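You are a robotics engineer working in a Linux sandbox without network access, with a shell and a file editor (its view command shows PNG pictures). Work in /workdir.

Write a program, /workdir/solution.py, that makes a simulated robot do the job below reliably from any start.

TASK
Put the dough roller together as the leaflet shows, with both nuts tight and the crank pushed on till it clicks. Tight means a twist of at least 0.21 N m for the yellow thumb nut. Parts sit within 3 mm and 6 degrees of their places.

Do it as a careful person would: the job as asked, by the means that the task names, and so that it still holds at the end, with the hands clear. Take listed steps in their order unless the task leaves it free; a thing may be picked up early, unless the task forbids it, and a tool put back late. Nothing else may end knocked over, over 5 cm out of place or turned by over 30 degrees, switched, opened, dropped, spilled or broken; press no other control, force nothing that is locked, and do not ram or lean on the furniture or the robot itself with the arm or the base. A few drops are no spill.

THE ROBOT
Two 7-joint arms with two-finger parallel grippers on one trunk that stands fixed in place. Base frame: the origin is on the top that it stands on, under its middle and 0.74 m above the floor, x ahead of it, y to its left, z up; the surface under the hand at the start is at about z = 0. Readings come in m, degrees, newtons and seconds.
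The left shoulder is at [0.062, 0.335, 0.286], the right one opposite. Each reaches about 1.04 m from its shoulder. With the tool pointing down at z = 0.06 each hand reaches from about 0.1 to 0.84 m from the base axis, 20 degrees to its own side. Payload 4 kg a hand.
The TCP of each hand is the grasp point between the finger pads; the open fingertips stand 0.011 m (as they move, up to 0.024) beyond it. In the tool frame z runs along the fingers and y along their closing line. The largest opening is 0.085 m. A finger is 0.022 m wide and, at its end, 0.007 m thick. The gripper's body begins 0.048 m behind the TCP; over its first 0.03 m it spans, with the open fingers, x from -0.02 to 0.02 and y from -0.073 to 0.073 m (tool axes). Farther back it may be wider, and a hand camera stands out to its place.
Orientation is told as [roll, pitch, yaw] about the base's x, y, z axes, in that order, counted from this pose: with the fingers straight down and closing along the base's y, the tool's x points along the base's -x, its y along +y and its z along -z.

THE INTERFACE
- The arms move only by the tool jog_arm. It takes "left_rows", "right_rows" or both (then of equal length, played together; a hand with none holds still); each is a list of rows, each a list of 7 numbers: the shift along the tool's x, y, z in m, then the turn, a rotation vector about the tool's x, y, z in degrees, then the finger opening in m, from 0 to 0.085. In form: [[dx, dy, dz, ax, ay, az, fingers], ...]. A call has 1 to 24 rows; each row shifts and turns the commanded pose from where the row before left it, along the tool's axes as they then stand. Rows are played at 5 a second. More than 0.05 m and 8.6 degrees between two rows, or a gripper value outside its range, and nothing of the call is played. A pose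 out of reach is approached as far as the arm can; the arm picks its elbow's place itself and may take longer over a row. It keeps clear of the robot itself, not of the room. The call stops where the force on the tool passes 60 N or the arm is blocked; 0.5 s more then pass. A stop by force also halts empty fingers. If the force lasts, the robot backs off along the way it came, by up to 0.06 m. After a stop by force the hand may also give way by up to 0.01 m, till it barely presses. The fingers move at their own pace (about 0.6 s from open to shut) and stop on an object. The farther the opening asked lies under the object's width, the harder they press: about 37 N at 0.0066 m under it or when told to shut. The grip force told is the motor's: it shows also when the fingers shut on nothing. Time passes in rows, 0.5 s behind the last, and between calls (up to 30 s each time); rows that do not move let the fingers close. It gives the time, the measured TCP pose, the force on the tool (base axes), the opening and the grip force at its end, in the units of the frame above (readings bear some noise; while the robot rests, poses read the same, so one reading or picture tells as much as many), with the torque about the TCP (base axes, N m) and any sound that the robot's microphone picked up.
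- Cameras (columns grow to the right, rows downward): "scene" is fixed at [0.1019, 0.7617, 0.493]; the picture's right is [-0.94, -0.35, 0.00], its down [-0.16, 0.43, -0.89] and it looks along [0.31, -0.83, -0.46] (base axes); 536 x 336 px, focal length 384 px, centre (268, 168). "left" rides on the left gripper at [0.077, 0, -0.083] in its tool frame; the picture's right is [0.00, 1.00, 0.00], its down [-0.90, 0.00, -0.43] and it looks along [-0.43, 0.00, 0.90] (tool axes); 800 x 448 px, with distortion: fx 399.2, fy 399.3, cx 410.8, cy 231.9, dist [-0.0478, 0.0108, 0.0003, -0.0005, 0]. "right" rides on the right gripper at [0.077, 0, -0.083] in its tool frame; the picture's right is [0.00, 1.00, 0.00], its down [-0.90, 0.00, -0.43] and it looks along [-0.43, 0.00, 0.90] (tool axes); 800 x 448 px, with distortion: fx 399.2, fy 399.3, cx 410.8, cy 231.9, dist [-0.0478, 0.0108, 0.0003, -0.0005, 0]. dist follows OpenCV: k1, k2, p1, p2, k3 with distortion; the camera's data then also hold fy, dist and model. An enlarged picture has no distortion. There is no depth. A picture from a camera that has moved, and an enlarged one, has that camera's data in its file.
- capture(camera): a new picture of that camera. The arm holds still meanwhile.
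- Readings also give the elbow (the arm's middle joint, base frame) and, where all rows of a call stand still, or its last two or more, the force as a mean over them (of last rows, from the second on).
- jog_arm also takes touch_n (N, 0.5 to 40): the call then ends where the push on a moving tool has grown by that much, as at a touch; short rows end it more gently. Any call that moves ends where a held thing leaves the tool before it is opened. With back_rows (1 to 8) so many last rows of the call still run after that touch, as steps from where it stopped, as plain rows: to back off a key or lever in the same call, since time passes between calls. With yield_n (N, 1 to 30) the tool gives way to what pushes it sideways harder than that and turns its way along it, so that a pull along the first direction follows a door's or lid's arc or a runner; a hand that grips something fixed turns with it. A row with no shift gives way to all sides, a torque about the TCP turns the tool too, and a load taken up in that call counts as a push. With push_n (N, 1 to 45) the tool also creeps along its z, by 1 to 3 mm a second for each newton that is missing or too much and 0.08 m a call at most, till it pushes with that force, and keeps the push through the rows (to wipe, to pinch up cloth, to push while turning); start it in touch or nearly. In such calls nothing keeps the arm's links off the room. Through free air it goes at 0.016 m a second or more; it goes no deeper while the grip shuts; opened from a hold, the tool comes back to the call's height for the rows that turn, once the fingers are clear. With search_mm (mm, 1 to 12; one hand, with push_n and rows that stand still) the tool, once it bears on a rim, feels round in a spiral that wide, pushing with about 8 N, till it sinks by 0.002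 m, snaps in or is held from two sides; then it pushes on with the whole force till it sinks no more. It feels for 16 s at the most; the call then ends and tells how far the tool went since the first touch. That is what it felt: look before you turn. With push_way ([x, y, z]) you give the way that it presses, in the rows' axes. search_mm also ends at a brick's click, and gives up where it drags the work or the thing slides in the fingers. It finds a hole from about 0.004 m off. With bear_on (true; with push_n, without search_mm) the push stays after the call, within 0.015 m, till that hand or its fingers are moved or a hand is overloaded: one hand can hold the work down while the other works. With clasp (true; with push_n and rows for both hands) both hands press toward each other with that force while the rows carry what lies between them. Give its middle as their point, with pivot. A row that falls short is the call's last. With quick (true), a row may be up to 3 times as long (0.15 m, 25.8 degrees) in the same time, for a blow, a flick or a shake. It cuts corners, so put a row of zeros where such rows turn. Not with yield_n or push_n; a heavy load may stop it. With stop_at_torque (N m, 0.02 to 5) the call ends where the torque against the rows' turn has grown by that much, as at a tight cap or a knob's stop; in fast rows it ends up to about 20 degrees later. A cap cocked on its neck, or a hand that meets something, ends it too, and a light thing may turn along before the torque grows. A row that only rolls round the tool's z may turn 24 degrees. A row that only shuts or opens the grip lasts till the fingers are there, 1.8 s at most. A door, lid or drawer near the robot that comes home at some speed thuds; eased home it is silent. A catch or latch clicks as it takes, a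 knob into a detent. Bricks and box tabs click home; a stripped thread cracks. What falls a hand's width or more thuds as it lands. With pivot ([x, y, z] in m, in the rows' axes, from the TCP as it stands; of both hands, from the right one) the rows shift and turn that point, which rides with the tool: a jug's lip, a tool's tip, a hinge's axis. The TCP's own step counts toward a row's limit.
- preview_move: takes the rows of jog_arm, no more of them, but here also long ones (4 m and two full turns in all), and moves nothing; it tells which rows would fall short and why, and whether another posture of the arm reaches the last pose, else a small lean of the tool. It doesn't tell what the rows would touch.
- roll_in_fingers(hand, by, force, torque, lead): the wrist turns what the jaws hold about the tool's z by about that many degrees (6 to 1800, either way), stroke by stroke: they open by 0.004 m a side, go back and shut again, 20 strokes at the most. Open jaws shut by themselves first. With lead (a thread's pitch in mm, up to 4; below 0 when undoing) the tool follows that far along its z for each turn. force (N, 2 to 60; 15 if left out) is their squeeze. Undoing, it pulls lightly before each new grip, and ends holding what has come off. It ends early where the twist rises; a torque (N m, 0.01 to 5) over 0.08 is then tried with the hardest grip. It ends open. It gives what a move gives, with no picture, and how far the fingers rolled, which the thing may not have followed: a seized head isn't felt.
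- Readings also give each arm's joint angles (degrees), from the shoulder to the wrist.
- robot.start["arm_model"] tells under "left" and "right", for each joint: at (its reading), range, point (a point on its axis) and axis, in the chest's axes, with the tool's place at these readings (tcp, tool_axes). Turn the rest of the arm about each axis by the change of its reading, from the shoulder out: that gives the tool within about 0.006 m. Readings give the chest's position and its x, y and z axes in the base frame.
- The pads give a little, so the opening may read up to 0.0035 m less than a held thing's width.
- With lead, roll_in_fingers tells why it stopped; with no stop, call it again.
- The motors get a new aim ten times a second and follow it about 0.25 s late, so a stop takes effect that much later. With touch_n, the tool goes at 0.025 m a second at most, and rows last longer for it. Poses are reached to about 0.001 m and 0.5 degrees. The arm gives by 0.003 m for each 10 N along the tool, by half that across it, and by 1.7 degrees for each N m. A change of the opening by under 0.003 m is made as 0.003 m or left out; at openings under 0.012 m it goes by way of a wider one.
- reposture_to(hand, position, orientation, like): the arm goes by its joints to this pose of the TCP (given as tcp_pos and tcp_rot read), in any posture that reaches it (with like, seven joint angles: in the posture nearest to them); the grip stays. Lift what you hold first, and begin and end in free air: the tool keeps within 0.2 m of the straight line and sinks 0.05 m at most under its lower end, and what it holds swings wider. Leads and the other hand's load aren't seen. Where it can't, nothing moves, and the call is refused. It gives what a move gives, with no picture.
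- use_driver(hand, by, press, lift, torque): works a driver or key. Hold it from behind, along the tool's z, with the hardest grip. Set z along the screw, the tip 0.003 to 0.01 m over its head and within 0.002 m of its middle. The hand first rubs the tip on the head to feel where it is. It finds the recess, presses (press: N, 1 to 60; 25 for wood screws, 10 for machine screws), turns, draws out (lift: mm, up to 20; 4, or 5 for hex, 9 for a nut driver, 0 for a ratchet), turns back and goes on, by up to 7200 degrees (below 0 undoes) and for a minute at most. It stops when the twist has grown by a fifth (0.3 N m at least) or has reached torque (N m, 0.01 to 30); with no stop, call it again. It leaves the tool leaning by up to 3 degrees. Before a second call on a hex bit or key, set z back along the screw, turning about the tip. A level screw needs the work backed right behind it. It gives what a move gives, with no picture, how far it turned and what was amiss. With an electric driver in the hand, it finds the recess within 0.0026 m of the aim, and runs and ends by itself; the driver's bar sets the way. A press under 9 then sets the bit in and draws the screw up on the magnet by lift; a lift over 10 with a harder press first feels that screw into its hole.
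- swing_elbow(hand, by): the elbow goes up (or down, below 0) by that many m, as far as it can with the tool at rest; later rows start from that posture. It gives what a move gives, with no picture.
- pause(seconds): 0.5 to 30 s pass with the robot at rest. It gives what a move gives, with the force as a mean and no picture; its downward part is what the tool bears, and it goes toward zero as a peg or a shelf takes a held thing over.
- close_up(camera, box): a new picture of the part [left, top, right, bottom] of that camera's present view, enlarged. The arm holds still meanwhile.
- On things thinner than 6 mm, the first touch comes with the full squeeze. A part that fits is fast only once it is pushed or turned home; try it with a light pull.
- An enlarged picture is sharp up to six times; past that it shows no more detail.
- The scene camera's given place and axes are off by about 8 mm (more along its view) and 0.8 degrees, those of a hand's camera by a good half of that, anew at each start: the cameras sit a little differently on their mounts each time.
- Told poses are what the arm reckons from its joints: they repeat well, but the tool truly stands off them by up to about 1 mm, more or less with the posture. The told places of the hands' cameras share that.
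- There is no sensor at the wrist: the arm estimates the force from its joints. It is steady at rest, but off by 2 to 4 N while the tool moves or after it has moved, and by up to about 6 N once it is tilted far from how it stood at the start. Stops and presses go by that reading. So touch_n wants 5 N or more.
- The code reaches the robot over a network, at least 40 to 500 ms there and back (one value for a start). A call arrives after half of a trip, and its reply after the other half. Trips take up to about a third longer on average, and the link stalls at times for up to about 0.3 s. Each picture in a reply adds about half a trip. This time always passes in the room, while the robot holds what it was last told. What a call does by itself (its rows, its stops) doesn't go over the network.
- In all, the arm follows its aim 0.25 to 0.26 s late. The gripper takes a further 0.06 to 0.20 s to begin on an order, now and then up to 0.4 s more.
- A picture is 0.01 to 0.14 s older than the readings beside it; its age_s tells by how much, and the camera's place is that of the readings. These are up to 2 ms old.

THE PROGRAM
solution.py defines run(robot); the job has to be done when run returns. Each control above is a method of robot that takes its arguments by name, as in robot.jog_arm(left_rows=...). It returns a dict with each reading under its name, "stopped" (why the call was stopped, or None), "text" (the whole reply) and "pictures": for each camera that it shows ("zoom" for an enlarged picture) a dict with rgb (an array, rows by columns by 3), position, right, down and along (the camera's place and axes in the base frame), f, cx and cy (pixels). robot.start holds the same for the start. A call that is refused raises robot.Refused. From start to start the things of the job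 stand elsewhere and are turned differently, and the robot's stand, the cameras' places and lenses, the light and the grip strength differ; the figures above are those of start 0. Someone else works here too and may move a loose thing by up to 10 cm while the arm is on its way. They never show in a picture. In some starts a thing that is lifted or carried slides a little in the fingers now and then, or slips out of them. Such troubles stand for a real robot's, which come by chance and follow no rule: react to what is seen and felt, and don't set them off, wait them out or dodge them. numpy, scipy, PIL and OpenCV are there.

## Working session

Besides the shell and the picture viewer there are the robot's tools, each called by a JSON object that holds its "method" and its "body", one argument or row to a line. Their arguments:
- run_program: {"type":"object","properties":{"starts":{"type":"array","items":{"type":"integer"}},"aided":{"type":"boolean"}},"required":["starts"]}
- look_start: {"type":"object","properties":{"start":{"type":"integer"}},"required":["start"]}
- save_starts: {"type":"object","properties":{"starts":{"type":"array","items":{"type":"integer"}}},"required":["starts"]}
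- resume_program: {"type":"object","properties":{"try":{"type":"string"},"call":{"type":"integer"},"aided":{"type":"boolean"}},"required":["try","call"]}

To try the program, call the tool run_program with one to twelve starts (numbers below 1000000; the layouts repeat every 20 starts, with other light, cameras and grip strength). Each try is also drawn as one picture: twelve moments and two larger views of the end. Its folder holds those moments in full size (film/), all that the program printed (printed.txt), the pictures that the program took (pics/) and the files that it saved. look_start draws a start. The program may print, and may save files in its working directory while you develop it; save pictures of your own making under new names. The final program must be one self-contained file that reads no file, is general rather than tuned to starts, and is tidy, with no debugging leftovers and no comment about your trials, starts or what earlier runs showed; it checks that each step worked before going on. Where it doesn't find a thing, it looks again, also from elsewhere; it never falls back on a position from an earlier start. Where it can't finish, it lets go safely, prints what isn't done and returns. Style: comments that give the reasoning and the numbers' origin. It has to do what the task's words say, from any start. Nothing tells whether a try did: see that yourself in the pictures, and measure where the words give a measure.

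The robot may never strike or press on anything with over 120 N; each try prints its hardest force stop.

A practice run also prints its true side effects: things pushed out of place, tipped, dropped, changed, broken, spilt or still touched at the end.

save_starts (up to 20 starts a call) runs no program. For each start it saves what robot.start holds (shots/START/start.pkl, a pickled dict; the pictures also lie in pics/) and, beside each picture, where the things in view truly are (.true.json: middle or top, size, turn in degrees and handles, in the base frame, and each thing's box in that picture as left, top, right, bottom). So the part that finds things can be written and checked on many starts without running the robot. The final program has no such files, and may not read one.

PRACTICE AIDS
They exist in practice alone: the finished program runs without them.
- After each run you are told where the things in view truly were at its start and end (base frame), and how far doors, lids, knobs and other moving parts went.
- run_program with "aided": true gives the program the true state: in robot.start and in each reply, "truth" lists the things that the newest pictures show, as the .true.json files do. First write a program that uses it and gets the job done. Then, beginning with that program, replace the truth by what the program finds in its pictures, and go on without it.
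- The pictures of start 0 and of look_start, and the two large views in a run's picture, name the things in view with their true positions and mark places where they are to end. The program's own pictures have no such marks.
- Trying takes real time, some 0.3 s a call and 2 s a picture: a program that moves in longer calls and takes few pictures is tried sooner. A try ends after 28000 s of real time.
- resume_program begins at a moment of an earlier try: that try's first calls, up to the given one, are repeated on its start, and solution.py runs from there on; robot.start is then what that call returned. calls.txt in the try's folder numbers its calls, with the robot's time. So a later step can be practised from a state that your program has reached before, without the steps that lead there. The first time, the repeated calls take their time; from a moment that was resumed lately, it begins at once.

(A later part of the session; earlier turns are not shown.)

```bash
cd /workdir && sed -n 1750,2180p solution.py
```

```text
def grip_slack(tool, pose, mm, degrees):
    """Slack for fit: the pads hold a part flat between them, so it can only slide and swivel in their plane."""
    shifts, turns = tool[:3, :3] * [mm * MM, 0.4 * MM, mm * MM], tool[:3, :3] * np.radians([0.5, degrees, 0.5])
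    return np.block([[shifts, np.cross(turns.T, pose[:3, 3] - tool[:3, 3]).T], [np.zeros((3, 3)), turns]])


class Handling:
    """One part's way from the table to its seat, for the parts that are simply lowered into it."""

    def __init__(self, survey, step, plan):
        self.survey, self.cell, self.step, self.plan = survey, survey.cell, step, plan
        self.arm, self.part, self.grip = plan.take.arm, plan.take.part, plan.take.grip
        self.kind = self.part.kind
        # The frame as this arm and its camera reckon it.
        self.frame = self.cell.frame
        # The poses by which the hand gets back to free air, the nearest last.
        self.way_out, self.helpers_way_out = [], []
        # Whether the part has been brought to the frame, and whether the hand has felt it go home there.
        self.brought = self.felt_home = False
        self.reseatings = 0

    def carry_out(self):
        """Tells whether the part is mounted; if not, it has been laid ready for another grip."""
        self.pick()
        if self.plan.goal is None:
            self.set_down(self.plan.table_pose)
            return False
        self.approach()
        self.seat()
        self.withdraw()
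        if not self.verify():
            raise Trouble(f'the {self.kind.name} is not in its seat')
        return True

    def recover(self):
        """After a trouble: free the hand and bring it clear. Tells whether the part is mounted after all."""
        arm = self.arm
        # Fingers that have lost a part take a moment to shut.
        self.cell.settle()
        if arm.load and arm.opening < 0.0015:
            self.survey.upset.add(self.kind)
            arm.load = None
        if arm.load and self.felt_home:
            self.let_go()
        if not arm.load and arm.order == 0:
            arm.set_opening(arm.opening + 2 * RELEASE)
        self.withdraw()
        if self.brought:
            self.survey.check_frame()
        if arm.load:
            self.set_down(self.part.pose)
        return self.brought and self.part not in self.cell.loose and self.verify()

    # ---- on the table

    def enter(self, tool, newtons=10, step=0.005):
        """Go on among things, by feel, and remember the way back. Tells whether nothing was touched."""
        self.way_out.append(self.arm.pose)
        return self.arm.feel(tool, newtons, step)

    def withdraw(self):
        while self.way_out:
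            self.arm.line(self.way_out.pop(), 0.012)

    def pick(self):
        cell, arm, part = self.cell, self.arm, self.part
        cell.take_turn(arm)
        arm.set_opening(self.grip.width + 2 * self.plan.take.clearance)
        cell.travel(arm, raised(part.pose @ self.grip.pose, HOVER))
        self.descend()
        # Someone may have moved it meanwhile. From so near the fingers hide much, so a doubt is settled from above.
        if not self.survey.still_there(arm.look(), part):
            self.withdraw()
            self.descend()
        cell.loose.remove(part)
        self.close()
        self.withdraw()
        self.see_load(arm.look(apply(arm.pose @ arm.held, self.kind.shape.corners)))
        self.check_grip()

    def descend(self):
        """Look at the part from just above it, and bring the open fingers down round it."""
        arm, part, planned = self.arm, self.part, self.part.pose
        self.survey.notice([arm.look()], part)
        if part not in self.cell.loose or not self.kind.same(part.pose, planned, 0.005, 6):
            raise Moved(f'the {self.kind.name} lies otherwise than it seemed')
        tool = part.pose @ self.grip.pose
        self.way_out = [raised(tool, HOVER + 0.01)]
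        arm.line(raised(tool, 0.045))
        if not arm.feel(tool, 10, 0.005):
            part.doubtful = True
            raise Trouble(f'the fingers met something beside the {self.kind.name}')

    def close(self):
        self.arm.set_opening(0)
        self.check_grip()
        self.arm.load, self.arm.held = self.part, inv(self.grip.pose)

    def holding(self):
        # The pads give by up to 3.5 mm.
        return -0.0045 < self.arm.opening - self.grip.width < 0.002

    def check_grip(self):
        if not self.holding():
            raise Trouble(f'the {self.kind.name} is not between the fingers as meant')

    def let_go(self):
        self.arm.set_opening(self.grip.width + 2 * RELEASE)
        self.arm.load = None

    def see_load(self, view):
        """Measure how the part sits in the fingers. It may have slid down, so the fit is begun lower as well; then
        from all round, in case it has settled on a neighbouring edge."""
        arm, tool = self.arm, self.arm.pose
        view.screens = self.cell.bodies()

        def fitted(start, reach_mm):
            return fit([view], self.kind.shape, start, grip_slack(tool, start, 2.5, 3), reach_mm)

        pose, quality = fitted(tool @ arm.held, 4)
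        slides = [shift(z=-slid) for slid in (0.005, 0.01)]
        swivels = [tool @ shift(x) @ turn(y=angle) @ inv(tool) for x in (0, 0.002, -0.002) for angle in (0, 3, -3)]
        for moves, reach_mm in ((slides, 4), (swivels, 1.5)):
            best = max((fitted(move @ pose, reach_mm) for move in moves), key=lambda found: found[1])
            if best[1] > quality + 0.05:
                pose, quality = best
        arm.held = inv(tool) @ pose

    def set_down(self, pose):
        arm, part = self.arm, self.part
        self.cell.travel(arm, raised(pose @ inv(arm.held), HOVER))
        self.see_load(arm.look(apply(arm.pose @ arm.held, self.kind.shape.corners)))
        tool = pose @ inv(arm.held)
        self.way_out = [raised(tool, HOVER)]
        arm.line(raised(tool, 0.03))
        arm.feel(raised(tool, -0.002), 7, 0.003)
        part.pose, part.doubtful = pose, self.kind.rank(pose) != self.kind.rank(part.pose) or not self.holding()
        self.let_go()
        self.cell.loose.append(part)
        self.withdraw()
        self.survey.notice([arm.look()], part)

    # ---- at the frame

    def see_both(self):
        """The part and the frame in one picture, so that the camera's and the arm's errors are the same for both."""
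        arm = self.arm
        corners = apply(arm.pose @ arm.held, self.kind.shape.corners)
        view = arm.look(np.vstack([corners + [x, y, z] for x in (-0.02, 0.02) for y in (-0.02, 0.02) for z in (0, -0.03)]))
        self.check_grip()
        self.see_load(view)
        if not self.see_frame(view):
            self.see_frame(arm.look())

    def see_frame(self, view):
        """Tells whether the picture holds enough of the frame's outline to go by."""
        view.screens = [part.body for part in self.cell.mounted] + [(self.kind.shape, self.arm.pose @ self.arm.held)]
        if len(outline(view, FRAME, self.frame)[0]) < 25:
            return False
        frame, quality = fit([view], FRAME, self.frame, spread(2, 0.7, 0.1, 0.3), 4)
        if quality < 0.3:
            raise Trouble('the frame is not where it was')
        self.frame = frame
        return True

    def tool_for(self, offset_mm):
        return self.frame @ at(*offset_mm) @ self.plan.goal @ inv(self.arm.held)

    def off_seat(self):
        """How far (mm, frame's axes) the held part is from its seat."""
        return ((inv(self.frame) @ self.arm.pose @ self.arm.held)[:3, 3] - self.plan.goal[:3, 3]) / MM

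    def approach(self):
        first, *others = self.step.waypoints
        self.cell.travel(self.arm, self.tool_for(first))
        self.brought = True
        self.see_both()
        self.arm.line(self.tool_for(first), 0.01)
        for waypoint in others:
            if not self.enter(self.tool_for(waypoint)):
                raise Trouble(f'the {self.kind.name} did not get to its seat')
            self.see_both()
            self.arm.home_in(self.tool_for(waypoint))

    def insert(self, offset_mm, way, short_mm):
        """Bring the part along that way (frame's axes) to this offset, or so much short of its seat at least.

        The clearances are about as small as the arm's errors, so it may catch on a rim and need feeling in."""
        def arrived():
            self.check_grip()
            return -self.off_seat() @ way < short_mm

        self.way_out.append(self.arm.pose)
        for _ in range(3):
            self.arm.feel(self.tool_for(offset_mm), 9)
            if arrived():
                return
            self.arm.press(self.frame[:3, :3] @ way, 10, search_mm=3)
            if arrived():
                return
        raise Trouble(f'the {self.kind.name} stuck on its way in')

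    def seat(self):
        slide = self.plan.slide / MM
        self.insert((0, 0, slide or -2), -Z, max(slide + 2.5, self.step.slide))
        self.let_go()
        self.felt_home = True

    # ---- checking

    def likely_poses(self):
        """Where the part may be, in the frame's axes: in its seat, or stuck above it."""
        return [at(0, 0, z) @ self.plan.goal for z in np.arange(0, self.step.waypoints[-1][2], 7)]

    def inspect(self):
        """The part's pose in the frame's axes, as pictures from the side show it, or None."""
        cell, kind, goal = self.cell, self.kind, self.plan.goal
        middle = apply(cell.frame @ goal, kind.shape.middle)
        facing = heading(cell.frame) - 90 * (np.sign(goal[1, 3]) or self.arm.side)
        poses = [vantage(middle, 0.22 + kind.shape.radius, facing + swing, elevation)
                 for elevation in (40, 55) for swing in (30, -30, 0, 60, -60)]
        window = cube(middle, kind.shape.radius + 0.025)
        views = itertools.chain(*(self.survey.look_from(arm, poses, window) for arm in (self.arm, cell.other(self.arm))))
        empty = 0
        for view in itertools.islice(views, 5):
            view.screens = [part.body for part in cell.mounted] + [(kind.shape, cell.frame @ goal)]
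            frame, quality = fit([view], FRAME, cell.frame, spread(3, 0.7, 0.1, 0.7), 8)
            if quality > 0.4:
                cell.move_frame(frame)
                evidences = [Evidence(view, kind.shade, cell.bodies())]
                found = [judged(evidences, kind, frame @ pose, 5, spread(2, 3, 2, 2)) for pose in self.likely_poses()]
                best = max(found, key=lambda sighting: sighting.score + sighting.sharpness)
                if best.score + best.sharpness > 0.65:
                    return inv(frame) @ best.pose
                empty += evidences[0].shows(kind.shape, best.pose) and best.score + best.sharpness < 0.4
            # Two pictures of an empty seat outweigh what the hand has felt.
            if empty == 2:
                self.felt_home = False
                break
        return None

    def in_place(self, pose):
        # A picture places a part to about 1.5 mm; one that has caught on something is off by far more.
        return self.kind.same(pose, self.plan.goal, 0.004, 6)

    def verify(self):
        """Tells whether the part is mounted; one that is seen short of its seat is taken again and seated."""
        while (pose := self.inspect()) is not None and not self.in_place(pose):
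            self.reseatings += 1
            if self.reseatings > 3:
                raise Hopeless(f'the {self.kind.name} does not go home')
            self.reseat(pose)
        if pose is None and not self.felt_home:
            self.survey.upset.add(self.kind)
            return False
        self.part.pose = self.cell.frame @ self.plan.goal
        self.cell.mounted.append(self.part)
        return True

    def reseat(self, pose):
        cell, arm = self.cell, self.arm
        self.frame, self.felt_home = cell.frame, False
        tool = cell.frame @ pose @ self.grip.pose
        cell.take_turn(arm)
        arm.set_opening(self.grip.width + 2 * RELEASE)
        cell.travel(arm, self.frame @ at(*self.step.waypoints[0]) @ self.plan.goal @ self.grip.pose)
        if not (self.enter(tool @ shift(z=-0.03)) and self.enter(tool)):
            raise Trouble(f'the fingers do not get at the {self.kind.name}')
        self.close()
        self.seat()
        self.withdraw()


class Screwing(Handling):
    """A thumb nut: M8, so 1.25 mm a turn. The thread takes it 7.5 mm above the plate."""

    PITCH, THREAD = 1.25, 7.5

    def roll(self, degrees, torque):
        """Tells whether the twist rose to the torque."""
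        arm = self.arm
        reply = self.cell.act('roll_in_fingers', hand=arm.name, by=degrees, lead=self.PITCH, torque=torque)
        arm.order = arm.opening
        self.way_out = [raised(arm.pose, 0.05)]
        if 'nothing' in (reply['stopped'] or ''):
            raise Trouble('the nut has come off its stud')
        return 'twist' in (reply['stopped'] or '')

    def seat(self):
        self.insert((0, 0, 0), -Z, self.THREAD + 2.5)
        # Perched on the stud's chamfer, 1.5 mm too high, it would topple as the fingers open. So it is felt in.
        for _ in range(3):
            self.arm.press(-Z, 10, search_mm=2)
            if self.off_seat()[2] < self.THREAD + 1:
                break
        self.check_grip()
        self.arm.load = None
        # It runs down with some 0.05 N m, in six turns.
        if not any(self.roll(720, 0.15) for _ in range(4)):
            raise Trouble('the nut does not come down on the plate')
        # Above some 0.4 N m the pads slip on the knob, which does no harm; a second try proves what it holds.
        self.roll(40, 0.35)
        if not any(self.roll(20, torque) for torque in (0.27, 0.23)):
            raise Trouble('the nut does not hold the twist asked for')
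        self.felt_home = True

    def in_place(self, pose):
        return self.felt_home and super().in_place(pose)


class Cranking(Handling):
    """The crank falls off the shaft till it has clicked, so it is pushed home in the grip. The frame slides at some
    25 N, which is not much more than the click may take, so the other hand holds it down meanwhile."""

    PLAY = 2.5 * MM

    def seat(self):
        arm = self.arm
        self.cell.sounds.clear()
        self.insert((0, -1, 0), Y, 5)
        self.hold_down()
        self.push_home()
        self.way_out = [arm.pose @ shift(z=-0.04)]
        # The push has moved the roller to the end of its play between the blocks: draw it back to the middle.
        arm.home_in(shift(*self.frame[:3, 1] * -self.PLAY) @ arm.pose)
        self.let_go()

    def hold_down(self):
        """Press on the top plate's handle with the other hand's shut fingers, leaning away from the crank."""
        cell, helper = self.cell, self.cell.other(self.arm)
        stops = [self.arm.solve(self.tool_for((0, along, 0)) @ shift(z=-lift)) for along in (5, -35) for lift in (0, 0.04)]
        others = np.vstack([self.arm.outline_balls()] + [np.vstack(self.arm.balls(joints)) for joints in stops if joints is not None])
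        rated = []
        for lean, yaw in itertools.product((0, 15, 30), range(0, 360, 45)):
            tool = (self.frame @ at(SLOT_X, 12, POST_TOP + HANDLE_TOP) @ turn(x=-lean) @ turn(z=yaw) @ TOOL_DOWN
                    @ shift(z=-fingertip(0)))
            if helper.solve(tool) is not None and (joints := helper.solve(raised(tool, 0.04))) is not None:
                gap = cell.gap(helper, joints, cell.bodies(), others, 0.0)
                rated.append((min(gap, 0.02) - lean / 10000, tool))
        merit, tool = max(rated, key=lambda found: found[0], default=(0, None))
        if merit > 0.005:
            helper.set_opening(0)
            cell.travel(helper, raised(tool, 0.04))
            self.helpers_way_out = [raised(tool, 0.04)]
            helper.feel(raised(tool, -0.006), 7)
            helper.press(-Z, 25, bear_on=True)

    def push_home(self):
        way = self.frame[:3, 1]
        # The wrist gives no more than some 30 N in this posture.
        for newtons in (16, 21, 26, 30):
            self.arm.press(way, newtons)
            self.felt_home = any('snap' in sound or 'click' in sound for sound in self.cell.sounds)
            # Farther than this, the frame is sliding.
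            if self.felt_home or self.off_seat()[1] > 12:
                break
        self.arm.press(way, 2)
        if not self.felt_home:
            raise Trouble('the crank did not click')

    def withdraw(self):
        super().withdraw()
        while self.helpers_way_out:
            self.cell.other(self.arm).line(self.helpers_way_out.pop(), 0.012)

    def likely_poses(self):
        """Once let go, it swings down by its own weight."""
        return [at(SLOT_X, CRANK_SEAT, LOWER_AXIS) @ turn(y=angle) for angle in range(-60, 61, 10)]

    def in_place(self, pose):
        return self.felt_home and np.linalg.norm(pose[:3, 3] - self.plan.goal[:3, 3]) < 0.004

    def reseat(self, pose):
        raise Hopeless('the crank does not sit where it should')


# ---------------------------------------------------------------- the job

TRIES = 12


def mount(survey, step):
    """Do one step of the leaflet, starting afresh after each trouble."""
    cell, failures, handling, near = survey.cell, collections.Counter(), None, None
    for _ in range(TRIES):
        try:
            if handling:
                # A part that has been lost is first looked for where the hand was.
                near = handling.arm.pose[:3, 3]
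                if handling.recover():
                    return
            handling = None
            plan = Planner(cell, step, failures).best(survey.parts(step.kind, near))
            handling = {NUT: Screwing, CRANK: Cranking}.get(step.kind, Handling)(survey, step, plan)
            if handling.carry_out():
                return
            failures[handling.kind] += 1
            handling = None
        except Hopeless:
            raise
        except Trouble as trouble:
            print(f'Trouble: {trouble}.')
            if handling:
                failures[handling.arm, id(handling.grip)] += 0.2 if isinstance(trouble, Moved) else 1
    if not (handling and handling.recover()):
        raise Trouble(f'the {step.kind.name} could not be mounted')


def clear_hands(cell):
    for arm in cell.arms:
        try:
            cell.send_home(arm)
        except Trouble as trouble:
            print(f'Trouble: {trouble}.')


def run(robot):
    cell, done = Cell(robot), 0
    try:
        survey = Survey(cell)
        survey.begin()
        for step in STEPS:
            mount(survey, step)
            done += 1
        print('The dough roller is put together.')
    except Trouble as trouble:
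        print(f'Stopped: {trouble}. Not mounted:', ', '.join(step.kind.name for step in STEPS[done:]))
    clear_hands(cell)
```

```bash
cd /workdir; awk 'length>120 {print FILENAME":"FNR": "length}' src/*.py; cat tmp/ed.py; python3 -m pyflakes solution.py 2>&1 | head
```

```text
src/b_parts.py:49: 123
src/b_parts.py:60: 124
src/b_parts.py:95: 122
src/b_parts.py:182: 127
src/b_parts.py:252: 124
src/d_arm.py:130: 123
src/d_arm.py:137: 122
src/e_find.py:87: 132
src/e_find.py:111: 124
src/e_find.py:143: 122
src/e_find.py:179: 122
src/e_find.py:216: 124
src/f_cell.py:6: 121
src/f_cell.py:51: 132
src/f_cell.py:75: 130
src/f_cell.py:96: 121
src/f_cell.py:99: 127
src/g_survey.py:43: 128
src/g_survey.py:91: 123
src/g_survey.py:152: 128
src/g_survey.py:153: 122
src/g_survey.py:156: 121
src/h_plan.py:92: 126
src/h_plan.py:95: 125
src/h_plan.py:108: 123
src/i_hand.py:157: 123
src/i_hand.py:231: 121
src/i_hand.py:339: 123
src/i_hand.py:340: 134
def sub(f,a,b,n=1):
    f='/workdir/'+f;s=open(f).read(); assert a in s,(f,a); open(f,'w').write(s.replace(a,b,n))
def between(f,a,b,new):
    f='/workdir/'+f;s=open(f).read();i=s.index(a);j=s.index(b,i) if b else len(s);open(f,'w').write(s[:i]+new+s[j:])
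python3.13: No module named pyflakes
```

```bash
cd /workdir && cat tmp/spy.py tmp/tail_f.py; cat tmp/ev; cat tmp/ins; ls runs | tail -12; ls runs/026_* | head -20
```

```text
import pickle,base64,traceback,time as _time
np.set_printoptions(precision=2,suppress=True,linewidth=220)
def log(*a): open('log.txt','a').write(' '.join(map(str,a))+'\n')
SHAPES={k.name:k.shape for k in KIT};SHAPES.update(frame=FRAME,mast=MAST,leaflet=LEAFLET,rest=ROLLER_REST)
KINDS={k.name:k for k in KIT};SNAME={id(v):k for k,v in SHAPES.items()}
_View=View.__init__;VIEWS=[]
def _init(self,picture,*a):
    _View(self,picture,*a); self.picture=picture; self.n=SPY.n
View.__init__=_init
class Spy:
    def __init__(s,r,n=0,start=None):
        global SPY;SPY=s
        s._r=r; s._stops=None; s.n=n; s.truth=[]; s.start=start or r.start; s.Refused=r.Refused
    def __getattr__(s,n):
        f=getattr(s._r,n)
        def g(**k):
            try: r=f(**k)
            except s._r.Refused as e: log('REFUSED',n,e,{a:np.round(b,3) for a,b in k.items() if a in('position','like')}); s.n+=1; raise
            s.n+=1
            if 'truth' in r: s.truth=r['truth']
            h=k.get('hand') or ('left' if 'left_rows' in k else 'right' if 'right_rows' in k else None)
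            ex={a:b for a,b in k.items() if a not in('hand','left_rows','right_rows','position','orientation','like','push_way')}
            if h and n!='preview_move':
                rows=k.get(h+'_rows')
                log(f'  #{s.n} t{r["time"]:.0f} {n[:3]} {h[0]}',len(rows) if rows else '',ex or '',(np.array(r[h+'_tcp_pos'])*1000).round(1),np.array(r[h+'_tcp_rot']),'F',np.array(r[h+'_contact_force']),'M',np.array(r[h+'_moment']),'w',round(r[h+'_grip_width']*1000,1),r[h+'_grip_force'],'J',np.array(r[h+'_joint angles']).round().astype(int) if n[:3]=='rep' else '',
                    {a:b for a,b in r.items() if b is not None and not a.startswith(('left','right','chest','stopped ','stops so')) and a not in('time','text','pictures','truth')} or '')
            if 'search_mm' in k or n=='roll_in_fingers' or 'push_n' in k or 'sound' in r['text'].lower() or 'click' in r['text'].lower(): log('     TEXT',[l for l in r['text'].split('\n') if not l.startswith(('left_','right_','chest','time')) and 'joints allow' not in l])
            if n in('capture','close_up'): log(f'  #{s.n} {n}',ex)
            if r.get('stops so far')!=getattr(s,'_stops',None): s._stops=r.get('stops so far');log('FORCESTOP',s.n,s._stops)
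            s.last=r
            return r
        return g
def save_view(v,bodies,tag):
    p={a:b for a,b in v.picture.items() if a!='rgb'};p['jpg']=cv2.imencode('.jpg',v.picture['rgb'],[1,95])[1]
    with open('fits.pkl','ab') as f: pickle.dump(dict(n=v.n,tag=tag,picture=p,pose=v.pose,f=v.f,hue=v.table_hue,robot=v.robot.astype(np.float32),bodies=[(SNAME.get(id(a),'frame'),b) for a,b in bodies],screens=[(SNAME[id(a)],b) for a,b in v.screens]),f)
def state(cell):
    st={k:v for k,v in SPY.start.items() if k not in('pictures','truth')};st['pictures']={c:{a:b for a,b in p.items() if a!='rgb'} for c,p in SPY.start['pictures'].items()}
    return dict(n=SPY.n,start=st,frame=cell.frame,table=cell.table,fixtures=[(SNAME[id(a)],b) for a,b in cell.fixtures],loose=[(p.kind.name,p.pose) for p in cell.loose],mounted=[(p.kind.name,p.pose) for p in cell.mounted],arms=[(tuple(a.optics),a.table_hue,a.order) for a in cell.arms])
def snapshot(cell,tag):
    log('SNAP',tag,SPY.n)
    with open('states.pkl','ab') as f: pickle.dump((tag,state(cell)),f)
def restore(cell,st,reading):
    cell.reading=reading;cell.frame=st['frame'];cell.set_table(st['table']);cell.fixtures=[(SHAPES[a],b) for a,b in st['fixtures']]
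    cell.loose=[Part(KINDS[a],b) for a,b in st['loose']];cell.mounted=[Part(KINDS[a],b) for a,b in st['mounted']]
    for a,(o,h,r) in zip(cell.arms,st['arms']): a.optics,a.table_hue,a.order=Optics(*o),h,r
_fit=fit;FITS=[]
def fit(views,shape,pose,slack,reach,count=300):
    out,q=_fit(views,shape,pose,slack,reach,count)
    if count==300 and reach<10 and shape is FRAME:
        import sys
        log('    fit',sys._getframe(1).f_code.co_name,SNAME[id(shape)],'q',round(q,2),'moved',((out-pose)[:3,3]*1000),rotvec(out@inv(pose)))
        save_view(views[0],[(shape,out)],SNAME[id(shape)])
    return out,q
_rejudged=rejudged
def rejudged(ev,kind,pose):
    r=_rejudged(ev,kind,pose);JUDGED.append(f'{kind.name[:5]}:{r.score:.2f}')
    return r
JUDGED=[]
_notice=Survey.notice
def notice(self,views,*a):
    before={id(p):(p.kind.name,p.middle) for p in self.cell.loose};t0=_time.process_time()
    r=_notice(self,views,*a);now={id(p) for p in self.cell.loose}
    log('    notice',f'{_time.process_time()-t0:.1f}s',[JUDGED.pop(0) for _ in list(JUDGED)],'lost',[v for k,v in before.items() if k not in now],'new',[(p.kind.name,p.middle*1000,p.kind.rank(p.pose)) for p in self.cell.loose if id(p) not in before],'shifted',[(p.kind.name,(p.middle-before[id(p)][1])*1000) for p in self.cell.loose if id(p) in before and np.linalg.norm(p.middle-before[id(p)][1])>.002])
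    for v in views: v.screens=[];save_view(v,[p.body for p in self.cell.loose],'notice')
    return r
Survey.notice=notice
def logtruth(word):
    for t in SPY.truth:
        if word in t['name']: log('    TRUTH',t['name'],t['centre'],t['yaw'],t['tilt'])

_print=print
def print(*a): log('PRINT',*a);_print(*a)
_mount=mount
def mount(survey,step):
    i=[s is step for s in STEPS].index(True);log('STEP',i,step.kind.name);_mount(survey,step);snapshot(survey.cell,f's{i+1}')
_begin=Survey.begin
def begin(self): _begin(self);snapshot(self.cell,'s0')
Survey.begin=begin
_best=Planner.best
def best(self,parts):
    t0=_time.process_time();plan=_best(self,parts)
    log('PLAN',self.step.kind.name,plan.take.arm.name,round(plan.cost,1),plan.take.part.middle*1000,'rank',self.step.kind.rank(plan.take.part.pose),'tilt',round(tilt_of(plan.take.part.pose@plan.take.grip.pose)),'slide',plan.slide,'table' if plan.goal is None else '',f'{_time.process_time()-t0:.1f}s');return plan
Planner.best=best
_judged=judged;INS=[]
def judged(ev,kind,pose,reach,*a):
    r=_judged(ev,kind,pose,reach,*a)
    if a:INS.append((r,ev[0].view))
    return r
_inspect=Handling.inspect
def inspect(self):
    INS.clear();p=_inspect(self)
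    for v in {id(v):v for _,v in INS}.values():
        b=max((r for r,w in INS if w is v),key=lambda r:r.score+r.sharpness);save_view(v,[(self.kind.shape,b.pose)],'inspect');log('    VIEW',v.n,round(b.score,2),round(b.sharpness,2))
    log('INSPECT',self.kind.name,None if p is None else ((p-self.plan.goal)[:3,3]*1000,rotvec(p@inv(self.plan.goal))),'frame',self.cell.frame[:2,3]*1000,round(heading(self.cell.frame),1));logtruth(self.kind.name[:4]);logtruth('frame');return p
Handling.inspect=inspect
_see_load=Handling.see_load
def see_load(self,view):
    a=self.arm;before=a.pose@a.held;_see_load(self,view);T=a.pose@a.held
    log('    fit see_load',self.kind.name,'q',round(_fit([view],self.kind.shape,T,spread(),1)[1],2),'moved',(T-before)[:3,3]*1000,rotvec(T@inv(before)));save_view(view,[(self.kind.shape,T)],self.kind.name)
Handling.see_load=see_load
_insert=Handling.insert
def insert(self,*a):
    try:_insert(self,*a)
    finally:log('OFF',self.off_seat())
Handling.insert=insert
_examine=Survey.examine
def examine(self,part):
    _examine(self,part);p=self.cell.loose[-1];log('EXAMINE',part.kind.name,part.middle*1000,'->',p.kind.name,p.middle*1000,p.kind.rank(p.pose),round(heading(p.pose)));logtruth(part.kind.name[:4])
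Survey.examine=examine
_run=run
def run(robot):
    try:
        if STATE is None: return _run(Spy(robot))
        cell=Cell(Spy(robot,STATE['n'],STATE['start']));restore(cell,STATE,robot.start);survey=Survey(cell)
        try:
            for step in STEPS[len(cell.mounted):]: mount(survey,step)
        except Trouble as t: print('Stopped',t)
        clear_hands(cell)
    except Exception: log(traceback.format_exc());print('CRASH')
#!/bin/bash
# events
grep -E '^(STEP|PLAN|PRINT|EXAMINE|DROP|GOT|REFUSED|Trace)|TRUTH' $1/log.txt | sed -E "s/array//g; s/ +/ /g; s/([0-9])\.[0-9]+([] ])/\1\2/g; s/Trouble: //; s/ is not between the fingers as meant/ lost/" | grep -v -e '^STEP' -e TRUTH -e ' lost' -e '^REFUSED' | uniq -c | sed -E 's/^ +1 //; s/^ +//; s/ slide [0-9]+//' | cut -c1-${2:-120}
#!/bin/bash
for d in "$@"; do echo "== $d"; grep -E '^(INSPECT|PRINT|EXAMINE)|VIEW' $d/log.txt | sed -E "s/array//g; s/ frame \[.*//; s/ +/ /g; s/[][(),]//g" | awk '/VIEW/{v=v" "$3"+"$4; next} {print $0, v; v=""}' | sed 's/^INSPECT //' | cut -c1-150; done
025_start118
025_start119
026_start120
026_start121
026_start122
026_start123
026_start124
026_start125
026_start126
026_start127
026_start128
026_start129
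runs/026_start120:
calls.txt
film
film.png
fits.pkl
log.txt
pics
printed.txt
solution.py
states.pkl

runs/026_start121:
calls.txt
film
film.png
fits.pkl
log.txt
pics
printed.txt
solution.py
```

```bash
cd /workdir && diff -rq src bak/ctx8a; awk 'length>120 {print FILENAME":"FNR":"$0}' src/*.py
```

```text
src/b_parts.py:49:        solids += [turned([(-100, 9), (COLLAR_FACE, 9)]), turned([(COLLAR_FACE, 6), (SHAFT_END + 2.8, 6), (SHAFT_END, 4)])]
src/b_parts.py:60:NUT_SHAPE = Shape([lathe(2, (0, 0, 0), [(7, 14.5), (18, 14.5)], 'yellow'), lathe(2, (0, 0, 0), [(0, 9), (7, 9)], 'yellow')],
src/b_parts.py:95:        grips.append(Grip(pose @ turn(y=angle) @ turn(z=flip) @ shift(z=beyond * MM - fingertip(width * MM)), width * MM))
src/b_parts.py:182:    rests = lying(shape, (0, 0, 0), (0, 90, 0), (90, 0, 0)) + ([] if notch_below == notch_above else lying(shape, (0, 180, 0)))
src/b_parts.py:252:         Step(FEED, [at(PEG_X + 18.1, 0, BRACKET_TOP)], [(-25, 0, 95), (-20, 0, 16), (0, 0, PEG_TOP + 4 - BRACKET_TOP)], 0),
src/d_arm.py:130:        return joints if np.all((joints >= self.LOWEST) & (joints <= self.HIGHEST)) and off_singular(joints) > 10 else None
src/d_arm.py:137:        near = np.vstack([beads(shoulder * [1, 1, 0], shoulder, 0.05), beads(shoulder, elbow, 0.05), [[*shoulder, 0.07]]])
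src/e_find.py:87:            hit, seen, spilt = (cv2.matchTemplate(np.ascontiguousarray(window[..., layer]), kernel.astype(np.float32), cv2.TM_CCORR)
src/e_find.py:111:    return Sighting(np.average(overlaps, weights=seen ** 2 + 1e-6) * np.sqrt(sharpness * seen.max()), sharpness, kind, pose)
src/e_find.py:143:            ways = [pose[:3, axis] * [side, side, 0] for axis in range(3) for side in (1, -1) if tilt_of(pose, axis) > 45]
src/e_find.py:179:    found = [judged([evidence], kind, pose, 3 + 40 * kind.shape.radius) for overlap, _, pose in trials if overlap > least]
src/e_find.py:216:            pose, quality = max((fit([view], shape, pose, spread(10, 6, 0.6, 5), 12) for pose in poses), key=lambda r: r[1])
src/f_cell.py:6:MAST = Shape([box((-47, 47), (-30, 30), (0, 48)), box((-30, 30), (-47, 47), (0, 48)), box((-40, 40), (-40, 40), (0, 48)),
src/f_cell.py:51:        return Shape(FRAME.solids + [Solid(apply(inv(self.frame) @ part.pose, solid.corners) / MM, solid.rounding / MM, solid.shade)
src/f_cell.py:75:        return min(gap_to_bodies(whole, bodies + self.walls), gap_to_balls(whole, others) - 0.01, gap_to_balls(hand, near) - 0.01,
src/f_cell.py:96:        for share, (reach, z) in itertools.product((0, 0.5, 1), ((0.45, 0.32), (0.3, 0.32), (0.35, 0.45), (0.17, 0.42))):
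src/f_cell.py:99:            if (stop := arm.solve(shift(*arm.shoulder[:2], z) @ bearing @ shift(reach) @ turn(z=180) @ TOOL_DOWN)) is not None:
src/g_survey.py:43:            views[arm] = list(self.look_from(arm, [vantage([0.40, y, 0], 0.55, 180, 90), vantage([0.12, y, 0], 0.52, 180, 70)]))
src/g_survey.py:91:            for view in self.look_from(arm, [vantage(cell.frame[:3, 3], 0.5, azimuth, 80) for azimuth in (180, 120, 240)]):
src/g_survey.py:152:            poses = [vantage(middle, 0.22 + kind.shape.radius, azimuth, 58) for azimuth in (180, 90, 270, 135, 225, 45, 315, 0)]
src/g_survey.py:153:            views += itertools.islice(self.look_from(arm, poses, cube(middle, kind.shape.radius + 0.015)), 3 - len(views))
src/g_survey.py:156:        if found := self.sight(views, kind, lambda spot: np.linalg.norm((spot - middle)[:2]) < kind.shape.radius + 0.02):
src/h_plan.py:92:        room = np.min([shape.distance(pose, grid) for shape, pose in self.cell.bodies(part)], axis=0) - part.kind.shape.radius
src/h_plan.py:95:            merit = np.minimum(room, 0.08) - 0.3 * np.abs(reach - wanted) - 0.03 * np.linalg.norm(grid - part.middle, axis=1)
src/h_plan.py:108:        tips = [(tip, pose) for tip in (0, 12, -12, 24, -24) if (pose := tipped(shape, rest, tool[:3, 1], tip)) is not None
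src/i_hand.py:157:        view = arm.look(np.vstack([corners + [x, y, z] for x in (-0.02, 0.02) for y in (-0.02, 0.02) for z in (0, -0.03)]))
src/i_hand.py:231:        views = itertools.chain(*(self.survey.look_from(arm, poses, window) for arm in (self.arm, cell.other(self.arm))))
src/i_hand.py:339:        stops = [self.arm.solve(self.tool_for((0, along, 0)) @ shift(z=-lift)) for along in (5, -35) for lift in (0, 0.04)]
src/i_hand.py:340:        others = np.vstack([self.arm.outline_balls()] + [np.vstack(self.arm.balls(joints)) for joints in stops if joints is not None])
```

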